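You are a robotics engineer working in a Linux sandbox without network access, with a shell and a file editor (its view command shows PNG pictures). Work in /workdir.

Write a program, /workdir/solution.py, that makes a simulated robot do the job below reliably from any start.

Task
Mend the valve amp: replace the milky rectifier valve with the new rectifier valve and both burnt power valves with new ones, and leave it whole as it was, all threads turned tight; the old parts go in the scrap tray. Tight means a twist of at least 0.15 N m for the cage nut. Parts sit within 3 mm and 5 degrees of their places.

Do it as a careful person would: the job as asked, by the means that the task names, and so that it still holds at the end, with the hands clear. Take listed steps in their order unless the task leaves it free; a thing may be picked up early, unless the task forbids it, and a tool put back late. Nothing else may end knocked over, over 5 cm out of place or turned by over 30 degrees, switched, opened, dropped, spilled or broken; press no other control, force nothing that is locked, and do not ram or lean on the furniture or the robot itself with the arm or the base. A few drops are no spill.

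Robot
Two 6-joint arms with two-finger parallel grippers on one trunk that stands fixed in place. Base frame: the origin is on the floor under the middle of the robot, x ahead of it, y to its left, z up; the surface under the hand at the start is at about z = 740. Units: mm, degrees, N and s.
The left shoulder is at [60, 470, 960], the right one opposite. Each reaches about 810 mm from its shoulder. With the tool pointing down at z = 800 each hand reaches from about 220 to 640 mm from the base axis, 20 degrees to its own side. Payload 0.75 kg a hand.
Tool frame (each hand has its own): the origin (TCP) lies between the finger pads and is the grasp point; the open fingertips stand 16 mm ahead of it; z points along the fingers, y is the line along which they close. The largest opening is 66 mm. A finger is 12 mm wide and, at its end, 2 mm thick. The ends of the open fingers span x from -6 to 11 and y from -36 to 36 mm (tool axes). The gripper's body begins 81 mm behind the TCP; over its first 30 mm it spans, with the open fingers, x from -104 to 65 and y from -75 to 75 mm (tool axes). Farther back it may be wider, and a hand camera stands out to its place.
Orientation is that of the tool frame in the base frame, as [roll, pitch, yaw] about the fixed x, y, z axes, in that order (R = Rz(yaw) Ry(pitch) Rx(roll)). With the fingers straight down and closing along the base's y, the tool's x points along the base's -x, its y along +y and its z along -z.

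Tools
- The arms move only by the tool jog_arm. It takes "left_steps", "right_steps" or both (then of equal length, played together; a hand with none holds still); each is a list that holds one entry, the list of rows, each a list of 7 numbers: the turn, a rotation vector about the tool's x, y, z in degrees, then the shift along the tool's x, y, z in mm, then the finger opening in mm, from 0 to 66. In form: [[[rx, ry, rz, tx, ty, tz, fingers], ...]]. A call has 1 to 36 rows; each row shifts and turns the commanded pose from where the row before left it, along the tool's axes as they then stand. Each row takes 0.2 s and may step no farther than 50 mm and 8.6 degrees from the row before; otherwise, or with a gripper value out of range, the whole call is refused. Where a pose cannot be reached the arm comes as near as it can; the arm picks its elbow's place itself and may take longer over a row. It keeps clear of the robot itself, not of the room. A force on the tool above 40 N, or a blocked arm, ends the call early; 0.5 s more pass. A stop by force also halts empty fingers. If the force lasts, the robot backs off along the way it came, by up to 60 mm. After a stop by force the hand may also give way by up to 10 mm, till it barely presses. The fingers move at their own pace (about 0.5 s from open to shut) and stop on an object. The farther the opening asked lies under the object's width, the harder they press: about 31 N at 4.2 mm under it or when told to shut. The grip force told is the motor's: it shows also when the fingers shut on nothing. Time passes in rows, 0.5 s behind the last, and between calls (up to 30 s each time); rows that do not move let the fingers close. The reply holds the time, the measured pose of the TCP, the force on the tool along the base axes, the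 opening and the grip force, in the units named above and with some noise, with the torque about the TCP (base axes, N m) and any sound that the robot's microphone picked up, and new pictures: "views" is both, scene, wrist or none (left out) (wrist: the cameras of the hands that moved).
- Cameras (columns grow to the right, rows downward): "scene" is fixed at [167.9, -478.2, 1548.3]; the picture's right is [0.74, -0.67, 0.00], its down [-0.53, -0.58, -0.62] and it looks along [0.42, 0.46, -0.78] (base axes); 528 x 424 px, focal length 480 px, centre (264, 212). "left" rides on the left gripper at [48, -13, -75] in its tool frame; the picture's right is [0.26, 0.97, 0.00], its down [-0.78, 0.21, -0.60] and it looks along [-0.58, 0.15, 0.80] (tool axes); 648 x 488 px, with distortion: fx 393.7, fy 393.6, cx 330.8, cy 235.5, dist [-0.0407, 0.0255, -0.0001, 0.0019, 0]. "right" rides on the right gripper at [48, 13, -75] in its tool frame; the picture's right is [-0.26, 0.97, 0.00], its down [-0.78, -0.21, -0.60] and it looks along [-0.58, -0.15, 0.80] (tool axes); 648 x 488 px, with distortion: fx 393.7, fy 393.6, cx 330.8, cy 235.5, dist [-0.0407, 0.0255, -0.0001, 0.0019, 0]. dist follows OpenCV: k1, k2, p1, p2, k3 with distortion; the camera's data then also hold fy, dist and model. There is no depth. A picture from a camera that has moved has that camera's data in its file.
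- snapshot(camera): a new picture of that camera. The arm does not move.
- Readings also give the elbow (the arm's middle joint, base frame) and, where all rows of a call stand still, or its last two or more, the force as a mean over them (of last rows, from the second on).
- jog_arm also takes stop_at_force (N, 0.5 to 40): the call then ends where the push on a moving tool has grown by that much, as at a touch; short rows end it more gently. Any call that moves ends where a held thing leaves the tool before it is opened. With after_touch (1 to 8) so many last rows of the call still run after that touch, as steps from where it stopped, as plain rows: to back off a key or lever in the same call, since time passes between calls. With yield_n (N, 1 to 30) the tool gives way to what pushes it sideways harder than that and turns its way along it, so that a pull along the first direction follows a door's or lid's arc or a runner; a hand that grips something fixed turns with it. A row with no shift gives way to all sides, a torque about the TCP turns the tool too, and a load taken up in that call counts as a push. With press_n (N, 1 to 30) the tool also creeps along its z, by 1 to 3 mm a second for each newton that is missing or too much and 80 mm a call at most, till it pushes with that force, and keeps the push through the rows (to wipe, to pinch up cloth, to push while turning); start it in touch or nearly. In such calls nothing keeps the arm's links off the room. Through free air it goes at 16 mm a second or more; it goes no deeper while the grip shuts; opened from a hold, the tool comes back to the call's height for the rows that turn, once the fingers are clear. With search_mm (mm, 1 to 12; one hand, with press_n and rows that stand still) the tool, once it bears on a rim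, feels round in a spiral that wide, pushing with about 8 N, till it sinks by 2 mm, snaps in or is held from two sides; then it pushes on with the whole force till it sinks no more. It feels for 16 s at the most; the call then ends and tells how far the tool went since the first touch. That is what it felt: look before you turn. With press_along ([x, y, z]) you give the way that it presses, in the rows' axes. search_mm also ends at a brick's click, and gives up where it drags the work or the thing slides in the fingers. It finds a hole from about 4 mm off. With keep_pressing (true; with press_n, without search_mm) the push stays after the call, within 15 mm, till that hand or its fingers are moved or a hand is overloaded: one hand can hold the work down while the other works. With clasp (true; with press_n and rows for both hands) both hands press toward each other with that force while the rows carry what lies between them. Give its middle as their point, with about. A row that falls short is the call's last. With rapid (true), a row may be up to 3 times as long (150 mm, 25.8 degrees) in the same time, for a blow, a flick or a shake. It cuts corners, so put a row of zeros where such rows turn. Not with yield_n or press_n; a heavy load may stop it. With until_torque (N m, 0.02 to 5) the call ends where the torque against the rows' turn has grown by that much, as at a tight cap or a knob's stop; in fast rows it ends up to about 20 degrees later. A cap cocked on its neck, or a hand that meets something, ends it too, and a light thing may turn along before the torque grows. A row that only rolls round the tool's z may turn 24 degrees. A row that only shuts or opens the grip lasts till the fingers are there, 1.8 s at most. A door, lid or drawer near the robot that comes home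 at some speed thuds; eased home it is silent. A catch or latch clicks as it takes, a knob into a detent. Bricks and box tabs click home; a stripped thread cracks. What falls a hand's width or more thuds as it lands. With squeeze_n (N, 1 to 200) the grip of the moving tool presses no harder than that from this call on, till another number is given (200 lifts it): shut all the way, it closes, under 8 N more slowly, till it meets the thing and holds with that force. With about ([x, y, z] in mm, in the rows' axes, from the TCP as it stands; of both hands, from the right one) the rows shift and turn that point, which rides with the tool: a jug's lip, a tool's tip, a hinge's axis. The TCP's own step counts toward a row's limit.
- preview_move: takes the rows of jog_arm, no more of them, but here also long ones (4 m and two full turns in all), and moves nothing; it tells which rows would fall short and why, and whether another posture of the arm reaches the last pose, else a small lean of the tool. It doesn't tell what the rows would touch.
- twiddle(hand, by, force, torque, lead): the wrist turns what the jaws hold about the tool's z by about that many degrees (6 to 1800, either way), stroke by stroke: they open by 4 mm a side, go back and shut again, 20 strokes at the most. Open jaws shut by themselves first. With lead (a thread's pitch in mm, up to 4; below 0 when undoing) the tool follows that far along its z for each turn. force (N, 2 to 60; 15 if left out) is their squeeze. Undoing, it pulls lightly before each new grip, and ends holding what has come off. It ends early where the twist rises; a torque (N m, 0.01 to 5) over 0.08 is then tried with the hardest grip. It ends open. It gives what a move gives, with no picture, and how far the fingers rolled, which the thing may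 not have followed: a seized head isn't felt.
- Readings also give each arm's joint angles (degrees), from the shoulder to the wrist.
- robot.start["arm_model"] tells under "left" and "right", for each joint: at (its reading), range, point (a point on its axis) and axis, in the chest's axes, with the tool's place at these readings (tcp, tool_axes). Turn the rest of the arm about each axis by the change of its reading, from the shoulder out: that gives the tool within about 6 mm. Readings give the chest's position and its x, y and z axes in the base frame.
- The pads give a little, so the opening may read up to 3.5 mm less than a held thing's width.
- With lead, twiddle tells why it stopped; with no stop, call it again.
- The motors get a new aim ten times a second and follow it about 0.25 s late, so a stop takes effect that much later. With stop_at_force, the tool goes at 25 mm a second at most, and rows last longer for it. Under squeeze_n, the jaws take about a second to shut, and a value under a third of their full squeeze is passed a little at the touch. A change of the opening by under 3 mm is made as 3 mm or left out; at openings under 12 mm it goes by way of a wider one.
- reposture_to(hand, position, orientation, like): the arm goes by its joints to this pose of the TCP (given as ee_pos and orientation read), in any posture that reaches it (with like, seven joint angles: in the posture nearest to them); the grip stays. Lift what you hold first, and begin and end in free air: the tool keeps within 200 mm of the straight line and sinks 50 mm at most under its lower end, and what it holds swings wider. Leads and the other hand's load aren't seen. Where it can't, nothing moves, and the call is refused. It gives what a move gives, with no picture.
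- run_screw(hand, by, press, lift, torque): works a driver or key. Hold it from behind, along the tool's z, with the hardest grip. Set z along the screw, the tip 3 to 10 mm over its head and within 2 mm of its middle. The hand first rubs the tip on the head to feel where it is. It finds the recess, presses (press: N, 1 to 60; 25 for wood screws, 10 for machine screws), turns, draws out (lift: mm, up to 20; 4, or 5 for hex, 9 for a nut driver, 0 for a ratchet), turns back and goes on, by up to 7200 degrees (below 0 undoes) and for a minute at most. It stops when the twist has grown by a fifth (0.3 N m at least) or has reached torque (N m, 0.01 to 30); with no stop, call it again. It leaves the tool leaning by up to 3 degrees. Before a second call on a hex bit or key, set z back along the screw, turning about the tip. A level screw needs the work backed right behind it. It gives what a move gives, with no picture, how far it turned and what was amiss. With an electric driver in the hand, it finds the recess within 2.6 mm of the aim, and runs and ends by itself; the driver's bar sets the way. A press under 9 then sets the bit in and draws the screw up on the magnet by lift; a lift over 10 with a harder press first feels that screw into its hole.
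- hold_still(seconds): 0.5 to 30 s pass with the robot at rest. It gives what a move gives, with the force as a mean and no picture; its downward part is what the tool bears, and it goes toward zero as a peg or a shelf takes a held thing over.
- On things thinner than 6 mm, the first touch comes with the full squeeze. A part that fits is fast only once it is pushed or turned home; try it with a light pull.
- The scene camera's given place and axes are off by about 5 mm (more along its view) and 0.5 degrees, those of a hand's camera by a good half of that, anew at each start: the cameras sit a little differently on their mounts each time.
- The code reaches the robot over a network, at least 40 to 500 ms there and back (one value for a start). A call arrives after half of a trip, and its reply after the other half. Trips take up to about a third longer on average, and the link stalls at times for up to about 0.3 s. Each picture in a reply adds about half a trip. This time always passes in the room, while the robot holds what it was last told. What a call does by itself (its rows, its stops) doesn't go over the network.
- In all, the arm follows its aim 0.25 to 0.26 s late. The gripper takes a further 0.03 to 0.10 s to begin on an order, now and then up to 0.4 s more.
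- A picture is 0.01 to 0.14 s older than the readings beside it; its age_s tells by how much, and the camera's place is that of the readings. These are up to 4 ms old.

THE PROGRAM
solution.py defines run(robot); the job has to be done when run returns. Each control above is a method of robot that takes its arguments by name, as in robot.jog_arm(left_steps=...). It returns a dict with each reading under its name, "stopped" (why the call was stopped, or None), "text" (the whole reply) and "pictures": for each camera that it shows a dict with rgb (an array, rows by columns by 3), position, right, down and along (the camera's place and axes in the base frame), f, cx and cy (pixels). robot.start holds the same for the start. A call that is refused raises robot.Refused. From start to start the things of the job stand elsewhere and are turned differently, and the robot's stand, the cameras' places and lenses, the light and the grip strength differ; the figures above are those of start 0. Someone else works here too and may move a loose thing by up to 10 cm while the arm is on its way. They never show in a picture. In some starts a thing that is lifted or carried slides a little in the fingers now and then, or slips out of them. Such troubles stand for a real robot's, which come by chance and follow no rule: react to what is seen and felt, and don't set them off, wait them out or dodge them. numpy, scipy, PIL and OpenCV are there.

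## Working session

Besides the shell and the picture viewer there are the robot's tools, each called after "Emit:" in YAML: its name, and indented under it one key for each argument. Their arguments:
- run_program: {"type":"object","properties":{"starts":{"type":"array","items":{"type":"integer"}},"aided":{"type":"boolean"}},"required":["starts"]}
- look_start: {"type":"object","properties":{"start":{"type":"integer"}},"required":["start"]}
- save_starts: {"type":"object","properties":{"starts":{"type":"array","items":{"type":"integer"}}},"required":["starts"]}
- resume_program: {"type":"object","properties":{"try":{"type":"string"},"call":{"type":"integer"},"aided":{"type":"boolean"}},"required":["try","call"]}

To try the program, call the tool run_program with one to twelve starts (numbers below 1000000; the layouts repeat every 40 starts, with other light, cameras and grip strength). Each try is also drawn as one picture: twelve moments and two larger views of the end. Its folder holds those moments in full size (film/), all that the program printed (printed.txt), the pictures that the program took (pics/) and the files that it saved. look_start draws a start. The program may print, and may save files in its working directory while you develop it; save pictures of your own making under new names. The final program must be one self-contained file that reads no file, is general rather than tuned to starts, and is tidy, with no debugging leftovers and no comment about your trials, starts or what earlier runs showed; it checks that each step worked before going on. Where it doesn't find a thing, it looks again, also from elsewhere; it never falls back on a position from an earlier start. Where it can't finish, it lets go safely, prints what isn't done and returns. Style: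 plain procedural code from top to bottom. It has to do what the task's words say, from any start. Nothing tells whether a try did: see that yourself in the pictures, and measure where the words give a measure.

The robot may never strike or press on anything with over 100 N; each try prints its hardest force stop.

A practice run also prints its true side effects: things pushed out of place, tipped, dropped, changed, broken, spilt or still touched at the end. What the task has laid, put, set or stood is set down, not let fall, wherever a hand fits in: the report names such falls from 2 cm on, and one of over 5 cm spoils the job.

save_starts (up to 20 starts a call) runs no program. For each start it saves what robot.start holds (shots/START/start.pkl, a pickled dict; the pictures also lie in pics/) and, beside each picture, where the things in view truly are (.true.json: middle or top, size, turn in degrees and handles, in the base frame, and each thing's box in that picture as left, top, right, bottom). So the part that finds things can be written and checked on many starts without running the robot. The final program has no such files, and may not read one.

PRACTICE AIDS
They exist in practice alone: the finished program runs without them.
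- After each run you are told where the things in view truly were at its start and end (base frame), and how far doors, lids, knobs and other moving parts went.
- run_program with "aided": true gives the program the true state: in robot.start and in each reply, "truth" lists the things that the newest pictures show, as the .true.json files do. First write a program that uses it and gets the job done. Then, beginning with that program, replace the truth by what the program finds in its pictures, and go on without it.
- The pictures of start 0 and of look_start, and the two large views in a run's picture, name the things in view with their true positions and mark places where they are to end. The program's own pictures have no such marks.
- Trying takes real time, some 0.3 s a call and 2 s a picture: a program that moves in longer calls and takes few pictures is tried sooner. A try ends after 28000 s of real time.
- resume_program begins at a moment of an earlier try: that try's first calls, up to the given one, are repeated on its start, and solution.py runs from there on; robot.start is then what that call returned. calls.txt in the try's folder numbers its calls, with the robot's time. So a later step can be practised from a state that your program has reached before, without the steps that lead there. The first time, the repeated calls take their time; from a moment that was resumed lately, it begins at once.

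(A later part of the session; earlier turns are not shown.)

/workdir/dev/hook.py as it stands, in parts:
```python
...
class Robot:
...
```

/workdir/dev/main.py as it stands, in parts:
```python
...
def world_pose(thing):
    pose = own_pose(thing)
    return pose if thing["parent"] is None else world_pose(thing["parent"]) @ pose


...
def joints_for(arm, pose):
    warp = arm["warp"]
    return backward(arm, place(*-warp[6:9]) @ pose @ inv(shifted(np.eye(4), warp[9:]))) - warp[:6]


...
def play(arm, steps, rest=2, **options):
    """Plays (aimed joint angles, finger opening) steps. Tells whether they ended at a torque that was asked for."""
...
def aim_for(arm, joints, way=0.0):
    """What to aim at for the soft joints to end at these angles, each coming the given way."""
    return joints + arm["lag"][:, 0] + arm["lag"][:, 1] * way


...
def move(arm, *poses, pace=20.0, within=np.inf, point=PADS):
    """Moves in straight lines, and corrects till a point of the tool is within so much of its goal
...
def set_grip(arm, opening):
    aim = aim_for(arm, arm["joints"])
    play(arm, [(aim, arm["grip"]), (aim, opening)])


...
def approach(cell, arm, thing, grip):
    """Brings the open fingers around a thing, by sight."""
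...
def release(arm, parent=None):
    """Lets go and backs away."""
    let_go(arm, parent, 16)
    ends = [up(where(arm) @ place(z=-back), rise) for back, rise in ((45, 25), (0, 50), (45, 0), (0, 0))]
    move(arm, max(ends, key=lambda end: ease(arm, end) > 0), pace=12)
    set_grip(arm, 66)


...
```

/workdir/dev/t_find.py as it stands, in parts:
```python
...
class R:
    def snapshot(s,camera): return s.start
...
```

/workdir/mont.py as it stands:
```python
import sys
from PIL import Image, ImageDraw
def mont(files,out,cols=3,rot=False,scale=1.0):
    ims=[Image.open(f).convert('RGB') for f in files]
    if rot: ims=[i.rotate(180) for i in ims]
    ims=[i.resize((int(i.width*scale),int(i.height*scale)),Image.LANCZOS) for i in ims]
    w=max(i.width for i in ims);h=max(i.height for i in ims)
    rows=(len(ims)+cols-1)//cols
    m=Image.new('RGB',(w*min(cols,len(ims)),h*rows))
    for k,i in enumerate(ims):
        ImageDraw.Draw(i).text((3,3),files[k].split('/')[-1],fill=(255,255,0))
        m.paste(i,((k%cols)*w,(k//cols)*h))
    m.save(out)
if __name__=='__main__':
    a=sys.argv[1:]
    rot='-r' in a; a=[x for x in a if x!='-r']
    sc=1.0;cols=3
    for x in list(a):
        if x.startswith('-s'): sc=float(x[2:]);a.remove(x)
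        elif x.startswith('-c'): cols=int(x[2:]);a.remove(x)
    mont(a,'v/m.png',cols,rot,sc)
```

View /workdir/runs/044_start104/film.png

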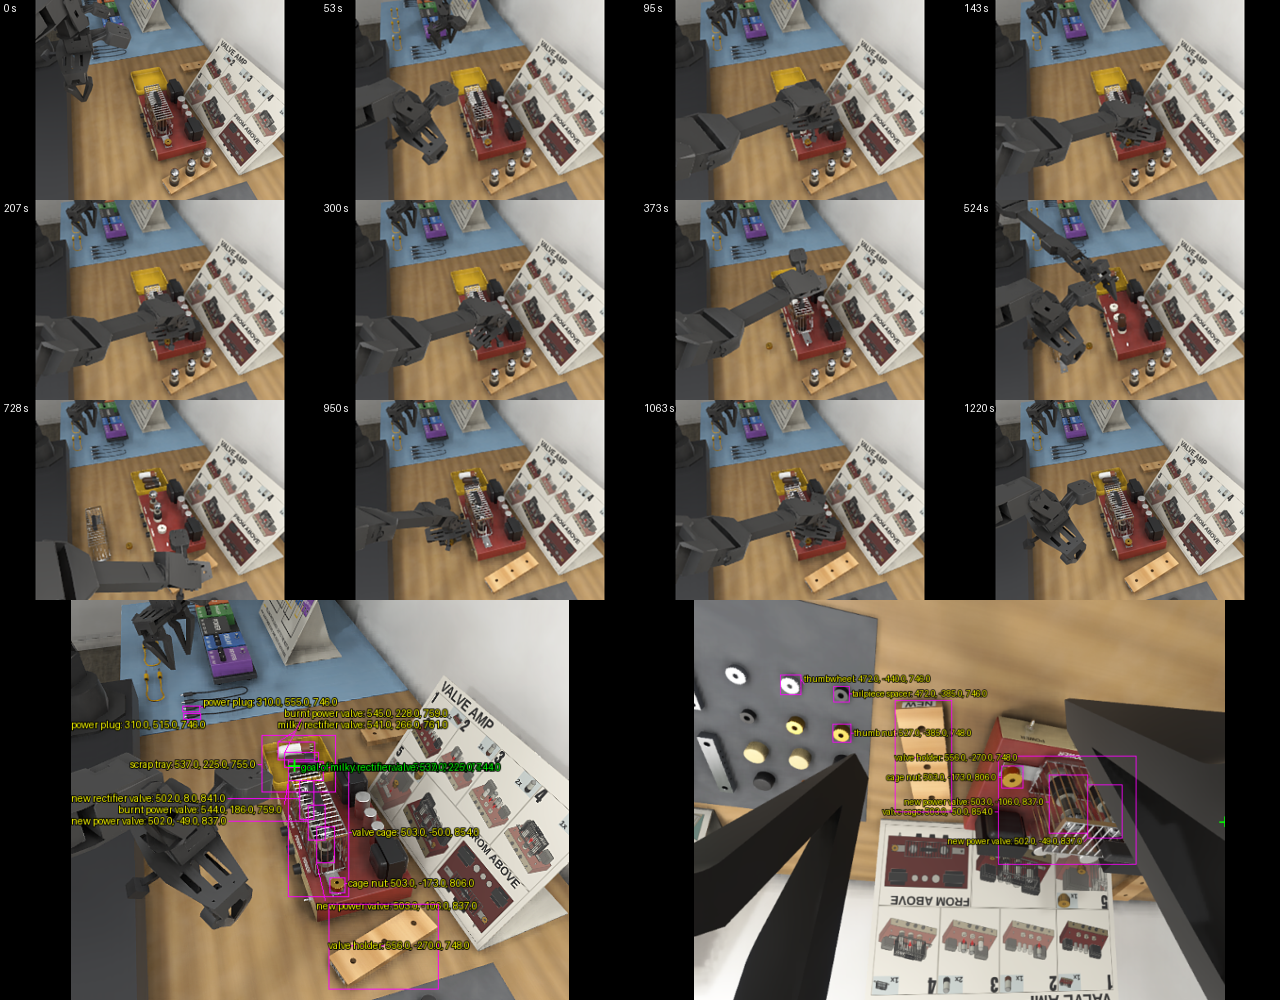

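```bash
cd /workdir && ls runs/044_start104 && grep -n "left the tool" runs/044_start104/calls.txt | cut -c1-300; head -5 runs/044_start104/calls.txt | cut -c1-400
```

```text
calls.txt
film
film.png
pics
printed.txt
solution.py
1 3.5 s jog_arm
2 5.2 s jog_arm
3 5.4 s snapshot
4 7.2 s jog_arm
5 7.4 s snapshot
```

```bash
cd /workdir && grep -n -B8 -A14 "hold_still" runs/044_start104/calls.txt | head -50; ls runs/044_start104/pics | tr '\n' ' ' | cut -c1-1500
```

```text
361-361 891.0 s snapshot
362-362 893.2 s jog_arm
363-363 895.7 s jog_arm
364-364 897.4 s jog_arm
365-365 899.5 s jog_arm
366-366 901.6 s jog_arm
367-367 903.7 s jog_arm
368-368 905.0 s jog_arm
369:369 906.2 s hold_still
370:370 907.4 s hold_still
371-371 909.1 s jog_arm
372-372 912.0 s jog_arm
373-373 913.9 s jog_arm
374-374 918.5 s jog_arm
375-375 918.7 s snapshot
376-376 925.7 s jog_arm
377-377 925.9 s snapshot
378-378 931.7 s snapshot
379-379 936.0 s jog_arm
380-380 936.2 s snapshot
381-381 938.9 s jog_arm
382-382 939.1 s snapshot
383-383 941.4 s jog_arm
384-384 943.9 s jog_arm
000_left.json 000_left.png 000_right.json 000_right.png 000_scene.json 000_scene.png 004_left.json 004_left.png 006_left.json 006_left.png 008_left.json 008_left.png 009_left.json 009_left.png 014_right.json 014_right.png 016_right.json 016_right.png 019_right.json 019_right.png 020_right.json 020_right.png 024_left.json 024_left.png 027_left.json 027_left.png 028_left.json 028_left.png 032_right.json 032_right.png 035_right.json 035_right.png 036_right.json 036_right.png 039_right.json 039_right.png 042_right.json 042_right.png 125_right.json 125_right.png 128_right.json 128_right.png 135_right.json 135_right.png 137_right.json 137_right.png 140_right.json 140_right.png 154_right.json 154_right.png 156_right.json 156_right.png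 164_right.json 164_right.png 167_left.json 167_left.png 170_left.json 170_left.png 182_left.json 182_left.png 192_left.json 192_left.png 196_left.json 196_left.png 198_left.json 198_left.png 208_left.json 208_left.png 217_left.json 217_left.png 221_left.json 221_left.png 223_left.json 223_left.png 233_left.json 233_left.png 243_left.json 243_left.png 248_right.json 248_right.png 250_right.json 250_right.png 263_right.json 263_right.png 264_left.json 264_left.png 268_right.json 268_right.png 269_left.json 269_left.png 278_right.json 278_right.png 279_left.json 279_left.png 283_right.json 283_right.png 285_right.json 285_right.png 296_right.json 296_right.png 297_left.json 297_left.png 301_right.json 301_right.png 302_left.json 302_left.png 312_right.jso
```

```bash
cd /workdir && cat dev/hook.py dev/sol_full.py dev/sol_drop.py dev/sol_res.py
```

```text
"""dev harness: logs calls, saves overlays of all fits, checkpoints"""
import sys, pickle, time, os, glob, cv2, numpy as np
import main as m, viz
np.set_printoptions(precision=1,suppress=True,linewidth=220)
S=dict(calls=0,looks=0,robot=None,t=0,views=None,obs=[],base=0)
_tr=open('trace.txt','a')
def tr(*a): print(f"[{S['calls']} {S['t']:.0f}s]",*a,file=_tr,flush=True)
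def say(*a): print(f"[{S['calls']}]",*a); tr(*a)
class Robot:
    def __init__(s,r): s._r=r; s.start=r.start; s.Refused=r.Refused; S['robot']=s
    def __reduce__(s): return (get_robot,())
    def __getattr__(s,n):
        f=getattr(s._r,n)
        def call(**k):
            r=f(**k); S['calls']+=1; S['t']=r.get('t',S['t']); S['reply']=r
            if r.get('truth'): S['truth']=r['truth']
            if n!='snapshot':
                h=k.get('hand') or ('left' if 'left_steps' in k else 'right')
                rows=k.get(h+'_steps',[[]])[0]
                extra={a:b for a,b in r.items() if not a.startswith(('left_','right_','chest','left joints','right joints')) and a not in('stopped','text','t','pictures','truth')}
                tr(S.get('why') if n=='jog_arm' else n,h[0],len(rows),{a:b for a,b in k.items() if 'steps' not in a and a not in ('views','hand')} or '',np.array(r[h+'_ee_pos']),'F',np.array(r.get(h+'_mean force',r[h+'_wrist_force'])),'Tz',r[h+'_wrist_torque'][2],'gap',r[h+'_finger_gap'],r['stopped'] or '',extra or '')
            return r
        return call
def get_robot(): return S['robot']
_refine=m.refine
def refine(views,*a,**k):
    S['views']=views; return _refine(views,*a,**k)
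m.refine=refine
def name_of(cell,t):
    for k,v in cell.items():
        if v is t and k!='lost': return k
        if isinstance(v,list) and k!='things':
            for i,w in enumerate(v):
                if w is t: return f'{k}{i}'
    return '?'
def save_views(tag):
    key=(S['calls'],tuple(np.round(m.world_pose(t)[:3,3],2).tobytes() for t in S['views'][0][2]))
    if key==S.get('saved'): return
    S['saved']=key
    for i,v in enumerate(S['views']):
        cv2.imwrite(f"fit_{S['calls']:03d}_{i}.jpg",viz.draw(v,text=f"{S['calls']} {tag}"),[1,92])
_fix=m.fix
def fix(*a,**k):
    if sys._getframe(1).f_code.co_name=='find_amp': save_views('find_amp')
    if S.get('pending'): save_views(S['pending']); S['pending']=None
    return _fix(*a,**k)
m.fix=fix
_look=m.look
def look(cell,arms,loose=(),*a,**k):
    t=time.time(); before=[m.where(x) for x in arms]; lb=[x['pose'] for x,_ in loose]
    caller=sys._getframe(1).f_code.co_name
    S['pending']=caller; S['raw']=''
    ok=_look(cell,arms,loose,*a,**k)
    tr('LOOK',caller,'ok' if ok else 'FAILED',f"amp {cell['amp']['match']:.2f}/{cell['amp']['seen']}",*[f"{x['name'][0]}{m.gap_between(b,m.where(x))}" for x,b in zip(arms,before)],
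       *[f"{name_of(cell,x)} {x['match']:.2f}/{x['seen']} d{m.gap_between(b,x['pose'])}" for (x,_),b in zip(loose,lb)],f'{time.time()-t:.1f}s')
    S['pending']=None
    if caller=='tighten_nut': truth('cage nut')
    if not ok: print(f"[{S['calls']}] look failed in",caller)
    S['obs'].append(dict(call=S['calls'],caller=caller,ok=ok,amp=cell['amp']['pose'],seen=cell['amp']['seen']*cell['amp']['match'],
        arms={x['name']:dict(joints=x['joints'],pose=m.where(x),gap=x['gap'],mount=x['camera']['pose'],doubt=x['hand']['doubt'].copy()) for x in arms},
        hands={n:(m.where(cell[n]),cell[n]['gap']) for n in('left','right')},
        things={name_of(cell,x):m.world_pose(x) for x in S['views'][0][2]}))
    pickle.dump(S['obs'],open('obs.pkl','wb'))
    return ok
m.look=look
def checkpoint(cell,name):
    for a in 'left','right': cell[a].pop('picture',None)
    pickle.dump(({k:v for k,v in cell.items() if k!='stop'},S['calls']),open(f'ck_{name}.pkl','wb')); tr('checkpoint',name)
def restore(run,name):
    old,S['calls']=pickle.load(open(f'/workdir/runs/{run}/ck_{name}.pkl','rb'))
    L,R=old['left'],old['right']
    cell=dict(left=L,right=R,lost=None,things=[L['hand'],R['hand'],m.body(np.eye(4),m.stand_shape())])
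    amp=old['amp']; amp['parts']=m.amp_shape(); m.list_things(cell,amp)
    for a in L,R: a['hand']['parts']=m.hand_shape(a['gap'])
    pairs=[(old[k],cell[k]) for k in('tray','holder','cage','nut')]+list(zip(old['new'],cell['new']))+[p for p in zip(old['old'],cell['old']) if 'seat' in p[0]]
    conv=lambda t: next((n for o,n in pairs if o is t),t)
    for o,n in pairs: n.update(pose=o['pose'],parent=conv(o['parent']),held=o['held'],well_held=o.get('well_held',True))
    for a in L,R: a['load']=conv(a['load'])
    cell['lost']=conv(old.get('lost'))
    return cell
def go_on(robot,cell,first,last=99,recover=False):
    if recover:
        try: m.recover(cell)
        except m.Trouble as e: say('Trouble in first recover',e)
    for text,*step in m.STEPS[first:last]:
        if not m.attempt(robot,cell,*step): say('Not done',text); return False
    return True
def rel(cell,pose): return m.gap_between(cell['amp']['pose'],pose)
def snap(robot,cam): return robot.snapshot(camera=cam)
def truth(*words):
    for t in S.get('truth',[]):
        if any(w in t['name'] for w in words): tr('  truth',t['name'],t.get('centre',t.get('top')),t.get('yaw'),t.get('tilt'))

_play=m.play
S['plays']=[]
def play(arm,steps,*a,**k):
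    S['why']=stack()
    res=_play(arm,steps,*a,**k)
    S['plays'].append(dict(call=S['calls'],name=arm['name'],aim=m.backward(arm,arm['aim']),steps=steps[-3:],joints=arm['joints'],force=arm['force'],lag=arm['lag'].copy(),warp=arm['warp'].copy(),caller=S['why']))
    pickle.dump(S['plays'],open('plays.pkl','wb'))
    return res
def stack():
    f=sys._getframe(2); n=[]
    while f and f.f_code.co_filename.endswith('main.py'): n.append(f.f_code.co_name); f=f.f_back
    return '<'.join([x for x in n if x!='follow'][:2])
m.play=play

_cal=m.calibrate_camera
def calibrate_camera(arm):
    ok=_cal(arm); tr('CAL',arm['name'],ok,m.gap_between(arm['told_mount'],arm['camera']['pose']),[round(v[2][0]['match'],2) for v in S['views']]); return ok
m.calibrate_camera=calibrate_camera
_home=m.check_home
def check_home(cell,arms,thing,home,spread):
    _home(cell,arms,thing,home,spread); tr('HOME',name_of(cell,thing),m.gap_between(home,thing['pose']))
m.check_home=check_home
def told(t):
    P=m.world_pose(t); return f"{m.carry(P,m.middle_of(t))} {m.heading(P):.0f}/{m.lean(P):.0f}"
_hunt=m.hunt
def hunt(views,thing,*a,**k):
    t=time.time(); _hunt(views,thing,*a,**k)
    tr('HUNT',thing.get('name'),told(thing),f"{thing['match']:.2f}/{thing['seen']} {len(views)} views {time.time()-t:.0f}s")
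    if 'name' in thing:
        for i,v in enumerate(views): cv2.imwrite(f"hunt_{S['calls']:03d}_{i}.jpg",viz.draw(v,text=f"{S['calls']} hunt"),[1,92])
m.hunt=hunt
_settle=m.settle
def settle(cell,thing):
    b=told(thing); _settle(cell,thing); tr('SETTLE',name_of(cell,thing),b,'->',told(thing),'seated'*(thing['parent'] is not None))
    if thing['name'][:5] not in('scrap','valve'): truth({'nut':'cage nut','cage':'valve cage','new valve':'new','old valve':'burnt' if thing.get('kind') is m.POWER else 'milky'}[thing['name']])
m.settle=settle
_ap=m.approach
def approach(cell,arm,t,g):
    tr('APPROACH',arm['name'],name_of(cell,t),f"grip {m.heading(g):.0f}/{180-m.lean(g):.0f}",told(t)); return _ap(cell,arm,t,g)
m.approach=approach

_twirl=m.twirl
def twirl(arm,nut,*a):
    r=_twirl(arm,nut,*a); tr('TWIRL',a,r,f"z {nut['pose'][2,3]-57:.1f}"); return r
m.twirl=twirl

_attempt=m.attempt
def attempt(robot,cell,step,*a):
    ok=_attempt(robot,cell,step,*a)
    for k,s in enumerate(m.STEPS):
        if s[1] is step and tuple(s[2:])==a and ok: checkpoint(cell,f's{k}')
    return ok
m.attempt=attempt
_recover=m.recover
def recover(cell):
    S['trouble']=S.get('trouble',0)+1
    checkpoint(cell,f"t{S['calls']}")
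    r=S['robot'].snapshot(camera='scene'); tr('RECOVER'); truth('valve','cage','tray')
    return _recover(cell)
m.recover=recover
m.print=say

# ---- injected drops: S['drop']=mm of carrying after which the fingers let the load fall
_play2=m.play
def play2(arm,steps,*a,**k):
    if S.get('drop') is not None and arm['load'] is not None:
        p=m.forward(arm,m.backward(arm,arm['aim']))[:3,3]
        for i,(j,g) in enumerate(steps):
            q=m.forward(arm,j)[:3,3]; S['drop']-=np.linalg.norm(q-p); p=q
            if S['drop']<0:
                S['drop']=None; o=arm['gap']+7; n=len(steps)-1
                tr('INJECT DROP',arm['load']['name'],q)
                steps=steps[:i]+[(steps[i][0],o),(steps[min(i+1,n)][0],o)]+[(steps[min(i+1,n)][0],o)]*2+[(steps[min(i+1,n)][0],0)]*4
                break
    return _play2(arm,steps,*a,**k)
def stack():
    f=sys._getframe(3); n=[]
    while f and f.f_code.co_filename.endswith('main.py'): n.append(f.f_code.co_name); f=f.f_back
    return '<'.join([x for x in n if x!='follow'][:2])
m.play=play2
import sys; sys.path.insert(0,'/workdir/dev')
import hook
import main as m
def run(robot):
    m.run(hook.Robot(robot))
import sys; sys.path.insert(0,'/workdir/dev')
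import hook, pickle, numpy as np
import main as m
PLAN={1:{1:15,4:30},2:{1:45,5:120},3:{1:120,6:250},4:{1:230,4:330},5:{2:30,5:40},6:{2:70,6:150},9:{2:130,4:200},10:{2:200,5:300},
      11:{2:330,7:100},12:{1:80,8:30,11:150},13:{2:100,10:250},14:{1:30,9:200,11:330}}
def run(robot):
    K=pickle.load(open('/workdir/dev/startkeys.pkl','rb')); here=np.r_[robot.start['right_ee_pos'],robot.start['left_ee_pos']]
    plan=PLAN[min(K,key=lambda k:np.linalg.norm(K[k]-here))]; print('plan',plan)
    attempt=m.attempt
    def with_drop(robot,cell,step,*a):
        k=[k for k,s in enumerate(m.STEPS) if s[1] is step and tuple(s[2:])==a]
        hook.S['drop']=plan.get(k[0]) if k else None
        return attempt(robot,cell,step,*a)
    m.attempt=with_drop
    m.run(hook.Robot(robot))
import sys; sys.path.insert(0,'/workdir/dev')
import hook
import main as m
def run(robot):
    robot=hook.Robot(robot)
    cell=hook.restore('035_start7','t89')
    hook.go_on(robot,cell,1,4,True) and hook.go_on(robot,cell,10,12)
```

```bash
cd /workdir && ls runs/044_start104/pics/*.png | sed -n '60,90p' | xargs -n1 basename | tr '\n' ' '; sed -n 335,400p runs/044_start104/calls.txt | tr '\n' ';'
```

```text
335_right.png 336_left.png 338_right.png 339_left.png 349_right.png 350_left.png 353_right.png 356_right.png 369_right.png 370_left.png 373_right.png 374_left.png 377_right.png 378_left.png 380_right.png 381_left.png 385_right.png 386_left.png 394_right.png 395_left.png 402_right.png 403_left.png 406_right.png 408_right.png 423_right.png 425_right.png 426_right.png 428_right.png 430_right.png 441_right.png 445_right.png 335 845.2 s snapshot;336 848.1 s jog_arm;337 850.0 s jog_arm;338 851.9 s jog_arm;339 852.0 s snapshot;340 852.4 s snapshot;341 855.1 s jog_arm;342 857.0 s jog_arm;343 858.9 s jog_arm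;344 860.8 s jog_arm;345 862.7 s jog_arm;346 864.6 s jog_arm;347 864.8 s snapshot;348 865.1 s snapshot;349 868.3 s jog_arm;350 870.0 s jog_arm;351 871.5 s jog_arm;352 873.1 s jog_arm;353 876.1 s jog_arm;354 877.8 s jog_arm;355 877.9 s snapshot;356 878.2 s snapshot;357 883.6 s jog_arm;358 887.8 s jog_arm;359 888.0 s snapshot;360 890.8 s jog_arm;361 891.0 s snapshot;362 893.2 s jog_arm;363 895.7 s jog_arm;364 897.4 s jog_arm;365 899.5 s jog_arm;366 901.6 s jog_arm;367 903.7 s jog_arm;368 905.0 s jog_arm;369 906.2 s hold_still;370 907.4 s hold_still;371 909.1 s jog_arm;372 912.0 s jog_arm;373 913.9 s jog_arm;374 918.5 s jog_arm;375 918.7 s snapshot;376 925.7 s jog_arm;377 925.9 s snapshot;378 931.7 s snapshot;379 936.0 s jog_arm;380 936.2 s snapshot;381 938.9 s jog_arm;382 939.1 s snapshot;383 941.4 s jog_arm;384 943.9 s jog_arm;385 945.5 s jog_arm;386 947.6 s jog_arm;387 949.7 s jog_arm;388 951.9 s jog_arm;389 954.1 s jog_arm;390 960.4 s jog_arm;391 962.5 s jog_arm;392 962.6 s snapshot;393 965.2 s jog_arm;394 967.1 s jog_arm;395 969.0 s jog_arm;396 969.2 s snapshot;397 972.0 s jog_arm;398 974.2 s jog_arm;399 975.9 s jog_arm;400 978.8 s jog_arm;
```

```bash
cd /workdir && for r in 043_start68 043_start78 038_start18; do echo == $r; grep -n -B12 -A3 "left the tool" runs/$r/trace.txt | grep -v Trouble | cut -c1-210; done
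```

```text
== 043_start68
125-[109 378s] set_grip<approach r 4  [501.5 -77.2 943.2] F [-0.1 -0.4  0.1] Tz -0.01 gap 30.8  
126-[110 380s] move<approach r 9  [502.8 -53.6 917.8] F [ 1.4  1.  -0.3] Tz 0.05 gap 30.8  
127-[111 382s] set_grip<lift r 4  [502.9 -53.7 917.7] F [1.  0.8 0.5] Tz 0.05 gap 13.7  
128-[112 385s] push<pull r 7  [503.8 -53.3 921. ] F [-2.2 -1.3 -4.5] Tz -0.12 gap 13.7  
129-[113 387s] push<pull r 7  [503.9 -53.4 922.5] F [-1.2 -1.6 -4.7] Tz -0.05 gap 13.7  
130-[114 389s] push<pull r 7  [503.9 -53.  923.7] F [-0.3 -0.8 -5. ] Tz -0.02 gap 13.7  
131-[115 392s] push<pull r 7  [504.3 -52.2 927.4] F [ 0.5 -0.5 -4.5] Tz -0.06 gap 13.7  
132-[116 394s] push<pull r 7  [504.4 -51.5 934.9] F [ 1.2  1.  -3.9] Tz -0.05 gap 13.7  
133-[117 396s] move<lift r 8  [503.4 -53.  942.6] F [ 4.4  3.2 -1.9] Tz 0.07 gap 13.7  
134-[118 399s] move<take_cage_off r 8  [503.4 -53.9 960.9] F [-0.6  0.4 -3.4] Tz -0.03 gap 13.7  
135-[119 402s] move<take_cage_off r 12  [ 502.4  -54.7 1027.6] F [ 4.3  2.  -1.1] Tz 0.06 gap 13.7  
136-[120 402s] LOOK put_down ok amp 0.00/0 r[ 0.7 -0.1  0.2 -0.1  0.1 -0. ] cage 0.65/142 d[-0.5 -2.9  0.9 -1.1  0.2  0.4] 1.5s
137:[121 410s] travel<put_down r 24  [273.7 -51.1 911.8] F [1.  0.9 2.2] Tz 0.07 gap 0.0 stopped in row 22 (right hand): the held thing left the tool; the commanded pose is now the measured one {'stopped in row
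139-[121 410s] checkpoint t121
140-[122 410s] RECOVER
141-[122 410s]   truth valve cage [280.0, -60.0, 800.0] -86.0 0
--
171-[136 457s] LOOK sight ok amp 0.96/80 r[ 0.7 -0.3  0.4  0.1  0.1 -0.1] cage 0.89/163 d[-0.1  0.1  0.   0.   0.  -0.1] 1.3s
172-[137 460s] set_grip<approach r 4  [283.  -84.  889.4] F [-0.2  0.1 -0.2] Tz -0.02 gap 30.8  
173-[138 463s] move<approach r 9  [281.6 -59.2 864. ] F [-0.4  0.7 -0.6] Tz -0.05 gap 30.8  
174-[139 465s] move<approach r 6  [281.4 -62.1 862.5] F [-1.7 -0.9  0.3] Tz -0.02 gap 30.8  
175-[140 467s] set_grip<lift r 4  [281.6 -61.9 862.8] F [-0.7 -0.7  0.2] Tz -0.08 gap 13.7  
176-[141 469s] push<pull r 7  [283.4 -60.  866.9] F [-0.3  0.2 -4.2] Tz -0.04 gap 13.7  
177-[142 472s] push<pull r 7  [281.8 -60.  869.7] F [ 0.4  1.1 -4.4] Tz -0.08 gap 13.7  
178-[143 474s] push<pull r 7  [282.5 -59.  872.3] F [ 0.3  0.3 -4.7] Tz -0.01 gap 13.7  
179-[144 476s] push<pull r 7  [283.3 -59.5 875.9] F [ 0.1  0.6 -4.8] Tz -0.1 gap 13.7  
180-[145 478s] push<pull r 7  [283.4 -59.9 880.3] F [ 0.3  0.2 -4.6] Tz -0.09 gap 13.7  
181-[146 481s] move<lift r 8  [281.8 -62.5 895.6] F [-1.2 -1.4 -2.7] Tz -0.05 gap 13.7  
182-[147 481s] LOOK put_down ok amp 0.96/57 r[ 0.9 -0.5  0.3 -0.   0.1 -0.1] cage 0.70/141 d[-0.2  0.   1.1  0.   0.2  0.2] 1.5s
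183:[148 486s] travel<put_down r 10  [273.9 -51.1 902.9] F [ 0.4  0.3 -2. ] Tz 0.04 gap 0.0 stopped in row 7 (right hand): the held thing left the tool; the commanded pose is now the measured one {'stopped in r
185-[148 486s] checkpoint t148
186-[149 486s] RECOVER
187-[149 486s]   truth valve cage [263.0, -46.0, 800.0] -90.0 0
== 043_start78
126-[110 347s] LOOK sight ok amp 0.75/101 r[-1.  -0.1  0.1 -0.3 -0.2 -0.2] cage 0.85/123 d[-0.1  0.1 -0.  -0.  -0.   0. ] 1.3s
127-[111 349s] move<approach r 7  [495.7 -67.7 936.1] F [-3.  -1.7 -0.9] Tz -0.05 gap 66.0  
128-[112 349s] LOOK sight ok amp 0.79/108 r[-0.2 -0.3  0.9 -0.1  0.   0. ] cage 0.91/161 d[-0.1  0.  -0.  -0.   0.   0. ] 1.3s
129-[113 352s] set_grip<approach r 4  [496.  -67.7 936.4] F [-2.9 -2.1 -0.8] Tz -0.06 gap 31.0  
130-[114 354s] move<approach r 9  [495.6 -44.5 909.3] F [-0.9  1.  -0.7] Tz -0.08 gap 31.0  
131-[115 356s] set_grip<lift r 4  [495.5 -44.5 909.2] F [1.1 1.2 0.8] Tz 0.0 gap 13.4  
132-[116 358s] push<pull r 7  [496.  -43.9 911.9] F [ 1.  -0.6 -3.5] Tz 0.05 gap 13.4  
133-[117 360s] push<pull r 7  [496.  -43.8 912.8] F [-0.5 -0.6 -4.5] Tz 0.0 gap 13.4  
134-[118 362s] push<pull r 7  [496.6 -43.6 916.3] F [-2.  -2.  -4.6] Tz -0.02 gap 13.4  
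135-[119 364s] push<pull r 7  [496.8 -42.8 917.4] F [ 1.6  0.5 -4.6] Tz -0.02 gap 13.4  
136-[120 366s] push<pull r 7  [496.6 -43.1 919.5] F [ 0.2 -0.3 -5.3] Tz -0.1 gap 13.4  
137-[121 368s] push<pull r 7  [497.1 -42.7 923.4] F [ 1.4 -0.8 -4.9] Tz -0.13 gap 13.4  
138:[122 369s] move<lift r 8  [496.6 -42.  935.2] F [-1.2 -0.3 -2.1] Tz -0.04 gap 0.0 stopped in row 5 (right hand): the held thing left the tool; the commanded pose is now the measured one {'stopped in row 5 (
140-[122 369s] checkpoint t122
141-[123 369s] RECOVER
142-[123 369s]   truth valve cage [500.0, -49.0, 854.0] -90.0 0
== 038_start18
106-[104 304s] set_grip<lift r 4  [500.  -51.4 914. ] F [0.2 0.5 0. ] Tz 0.03 gap 13.4  
107-[105 306s] push<pull r 7  [501.4 -50.7 917.4] F [ 1.1  0.1 -4. ] Tz 0.09 gap 13.4  
108-[106 308s] push<pull r 7  [501.4 -50.6 920.4] F [-0.3 -1.3 -4.5] Tz -0.06 gap 13.4  
109-[107 310s] push<pull r 7  [501.4 -50.2 922.9] F [-0.3 -0.8 -4.6] Tz 0.0 gap 13.4  
110-[108 312s] push<pull r 7  [501.5 -50.1 924.4] F [ 2.   0.2 -4.8] Tz -0.05 gap 13.4  
111-[109 314s] push<pull r 7  [501.7 -49.9 927.8] F [ 1.8 -0.6 -4.8] Tz -0.1 gap 13.4  
112-[110 316s] push<pull r 7  [502.2 -49.2 935. ] F [ 0.   0.2 -4.4] Tz -0.09 gap 13.4  
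113-[111 319s] move<lift r 8  [504.7 -48.8 948.6] F [ 6.3  2.2 -1.3] Tz 0.05 gap 13.4  
114-[112 321s] move<take_cage_off r 7  [498.3 -51.7 956.7] F [ 1.8  1.2 -2.1] Tz 0.03 gap 13.4  
115-[113 324s] move<take_cage_off r 12  [ 499.6  -52.9 1024.5] F [ 1.   1.7 -1.6] Tz 0.04 gap 13.4  
116-[114 330s] travel<set_aside r 23  [273.1 -48.9 905.7] F [ 0.8  1.  -2.6] Tz 0.0 gap 13.4  
117-[115 330s] LOOK set_aside ok amp 0.94/62 r[ 1.  -0.3  0.2 -0.1  0.2  0.2] cage 0.69/142 d[-0.5 -0.7  0.1 -0.6  0.4  0.3] 2.1s
118:[116 332s] move<set_aside r 7  [270.1 -52.4 877.9] F [0.2 0.3 0.7] Tz 0.03 gap 0.0 stopped in row 6 (right hand): the held thing left the tool; the commanded pose is now the measured one {'stopped in row 6 
120-[116 332s] checkpoint t116
121-[117 332s] RECOVER
122-[117 332s]   truth valve cage [271.0, -50.0, 800.0] -90.0 0
```

```bash
cd /workdir && python3 mont.py -c3 runs/044_start104/pics/353_right.png runs/044_start104/pics/356_right.png runs/044_start104/pics/369_right.png runs/044_start104/pics/373_right.png runs/044_start104/pics/377_right.png runs/044_start104/pics/380_right.png
```

```text
(no output)
```

View /workdir/v/m.png

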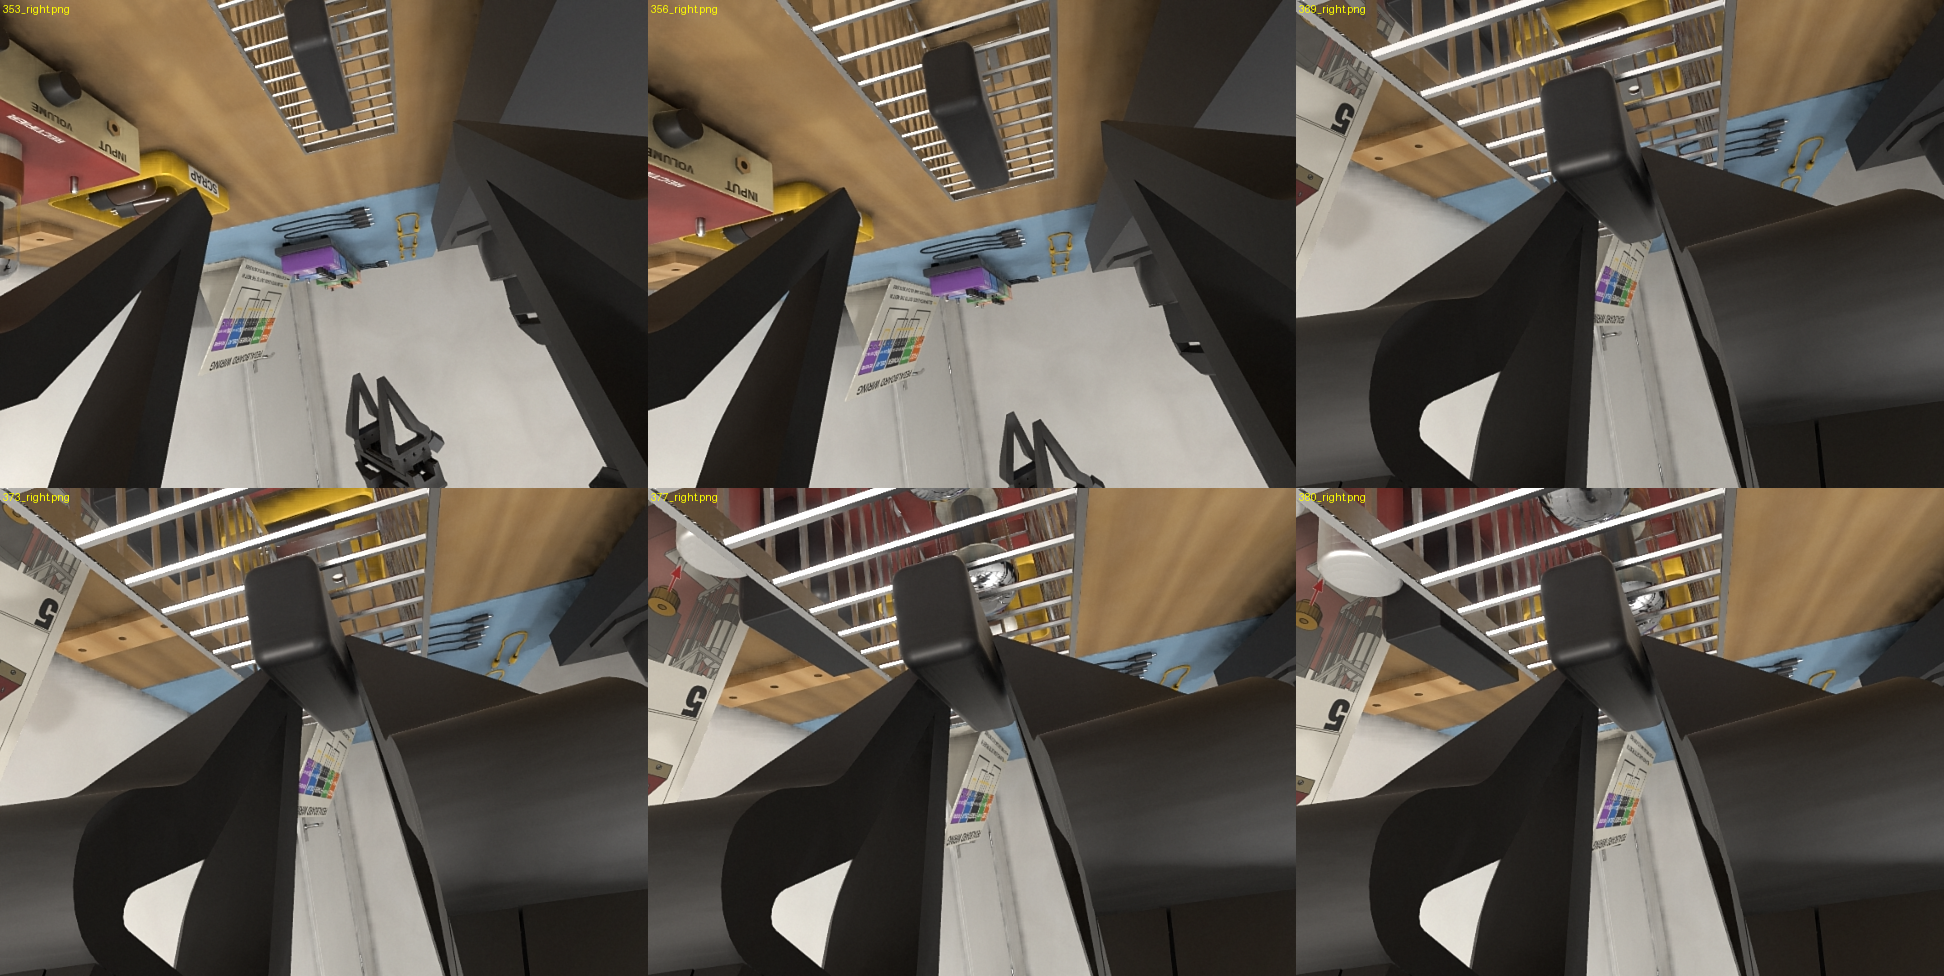

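```bash
cd /workdir && python3 mont.py -c3 runs/044_start104/pics/406_right.png runs/044_start104/pics/408_right.png runs/044_start104/pics/423_right.png runs/044_start104/pics/425_right.png runs/044_start104/pics/428_right.png runs/044_start104/pics/430_right.png; ls runs | grep 030; cat runs/030*/solution.py; cat runs/030*/printed.txt | head -70
```

```text
030_start6
import sys; sys.path.insert(0,'/workdir/dev')
import hook; from hook import say,checkpoint,rel,truth,tr,S
from main import *
import main as m, viz
def run(robot):
    robot=hook.Robot(robot)
    cell=hook.restore('029_start6','tight'); A=cell['amp']['pose']; R=cell['right']; L=cell['left']; nut=cell['nut']
    def t(tag):
        r=robot.snapshot(camera='right'); x=[x for x in r['truth'] if 'cage nut' in x['name']][0]
        say(tag,x.get('yaw'),R['heard'])
    R['heard']=''
    G=hand_pose(0,0,13.5,90,8)@place(-1,0,-10); pose=world_pose(nut)@G
    for way,T in [(-1,.1),(-1,.15),(-1,.2),(-1,.25),(-1,.3),(1,.15),(1,.15),(1,.25),(1,.25),(1,.35),(1,.35),(1,.5),(1,.5),(1,.8),(1,.8),(1,2),(1,2)]:
        half=np.eye(6)[5]*12*way
        m.move(R,pose,within=1.2)
        aim=aim_for(R,joints_for(R,pose))
        m.play(R,[(aim,34),(aim-half,34),(aim-half,34),(aim-half,0)],rest=1)
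        r0=R['joints'][5]; g0=R['gap']
        hit=m.play(R,[(a,0) for a in np.linspace(aim-half,aim+half,25)[1:]],rest=1,until_torque=T)
        tag=f"{way} {T} hit {hit} Tz {S['reply']['right_wrist_torque'][2]} roll {R['joints'][5]-r0:.1f} gap {g0} {R['gap']}"
        m.set_grip(R,34); t(tag)
[477] -1 0.1 hit True Tz 0.04 roll -2.7 gap 21.6 21.3 -76.0 
[483] -1 0.15 hit True Tz 0.01 roll -3.0 gap 21.6 21.3 -76.0 
[490] -1 0.2 hit True Tz -0.02 roll -3.5 gap 21.6 21.3 -76.0 
[495] -1 0.25 hit True Tz -0.02 roll -4.6 gap 21.6 21.3 -75.0 
[500] -1 0.3 hit True Tz 0.01 roll -5.4 gap 21.9 21.3 -75.0 
[506] 1 0.15 hit True Tz -0.01 roll 17.8 gap 23.1 21.3 -75.0 
[511] 1 0.15 hit True Tz -0.03 roll 17.9 gap 23.1 21.3 -75.0 
[516] 1 0.25 hit True Tz 0.02 roll 20.3 gap 23.1 21.3 -75.0 
[521] 1 0.25 hit True Tz -0.01 roll 20.8 gap 23.1 21.3 -76.0 
[526] 1 0.35 hit False Tz 0.36 roll 22.5 gap 23.1 21.3 -77.0 
[531] 1 0.35 hit False Tz 0.24 roll 22.4 gap 23.1 21.3 -77.0 
[536] 1 0.5 hit False Tz 0.27 roll 22.4 gap 23.1 21.3 -78.0 
[541] 1 0.5 hit False Tz 0.22 roll 22.6 gap 23.1 21.3 -78.0 
[546] 1 0.8 hit False Tz 0.24 roll 22.3 gap 23.1 21.3 -78.0 
[551] 1 0.8 hit False Tz 0.24 roll 22.8 gap 23.1 21.3 -78.0 
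[556] 1 2 hit False Tz 0.18 roll 23.0 gap 23.1 21.3 -79.0 
[561] 1 2 hit False Tz 0.15 roll 22.7 gap 23.1 21.3 -79.0 
```

View /workdir/v/m.png

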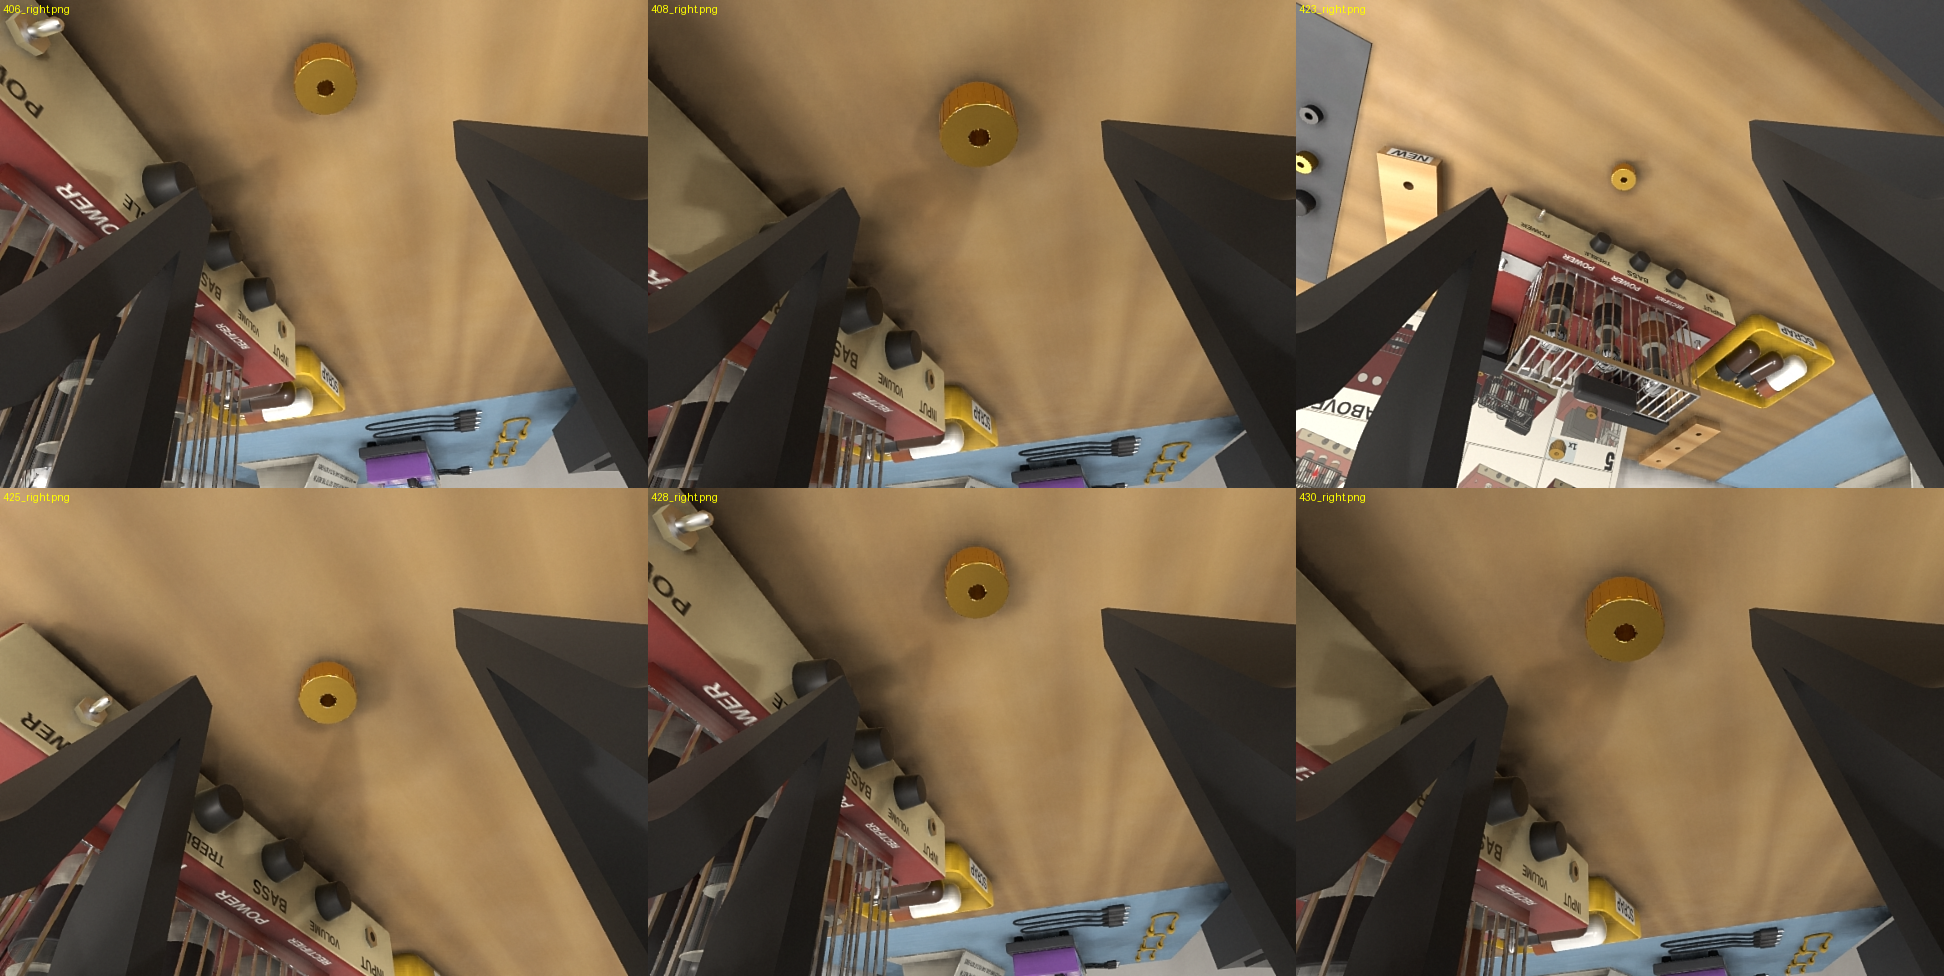

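```bash
cd /workdir && cat > dev/sol_twist.py <<'EOF'
import sys; sys.path.insert(0,'/workdir/dev')
import hook, numpy as np
from hook import say,S
import main as m
def run(robot):
    robot=hook.Robot(robot)
    keep={}
    attempt=m.attempt
    def remember(robot,cell,*a):
        keep['cell']=cell; return attempt(robot,cell,*a)
    m.attempt=remember
    m.run(robot)
    cell=keep['cell']; R=cell['right']; nut=cell['nut']
    def yaw():
        r=robot.snapshot(camera='right'); x=[x for x in r['truth'] if 'cage nut' in x['name']][0]
        return x.get('yaw')
    m.approach(cell,R,nut,m.NUT_GRIP)
    pose=m.world_pose(nut)@m.NUT_GRIP
    out=[f'yaw {yaw()}']
    for way,T in [(1,.15),(-1,.15),(-1,.2),(-1,.25),(-1,.3)]:
        half=np.eye(6)[5]*26*way
        m.move(R,pose,within=1.2)
        aim=m.aim_for(R,m.joints_for(R,pose))
        m.play(R,[(aim,33),(aim-half,33),(aim-half,33),(aim-half,0)],rest=1)
        r0=R['joints'][5]
        hit=m.play(R,[(a,0) for a in np.linspace(aim-half,aim+half,36)[1:]],rest=0,until_torque=T)
        tag=f"{way*T:+.2f}:{'hit' if hit else 'NO'} roll {R['joints'][5]-r0:.0f}"
        m.set_grip(R,33); out.append(f'{tag} yaw {yaw()}')
    print(' | '.join(out))
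    m.release(R)
EOF
cp dev/sol_twist.py solution.py
```

```text
(no output)
```

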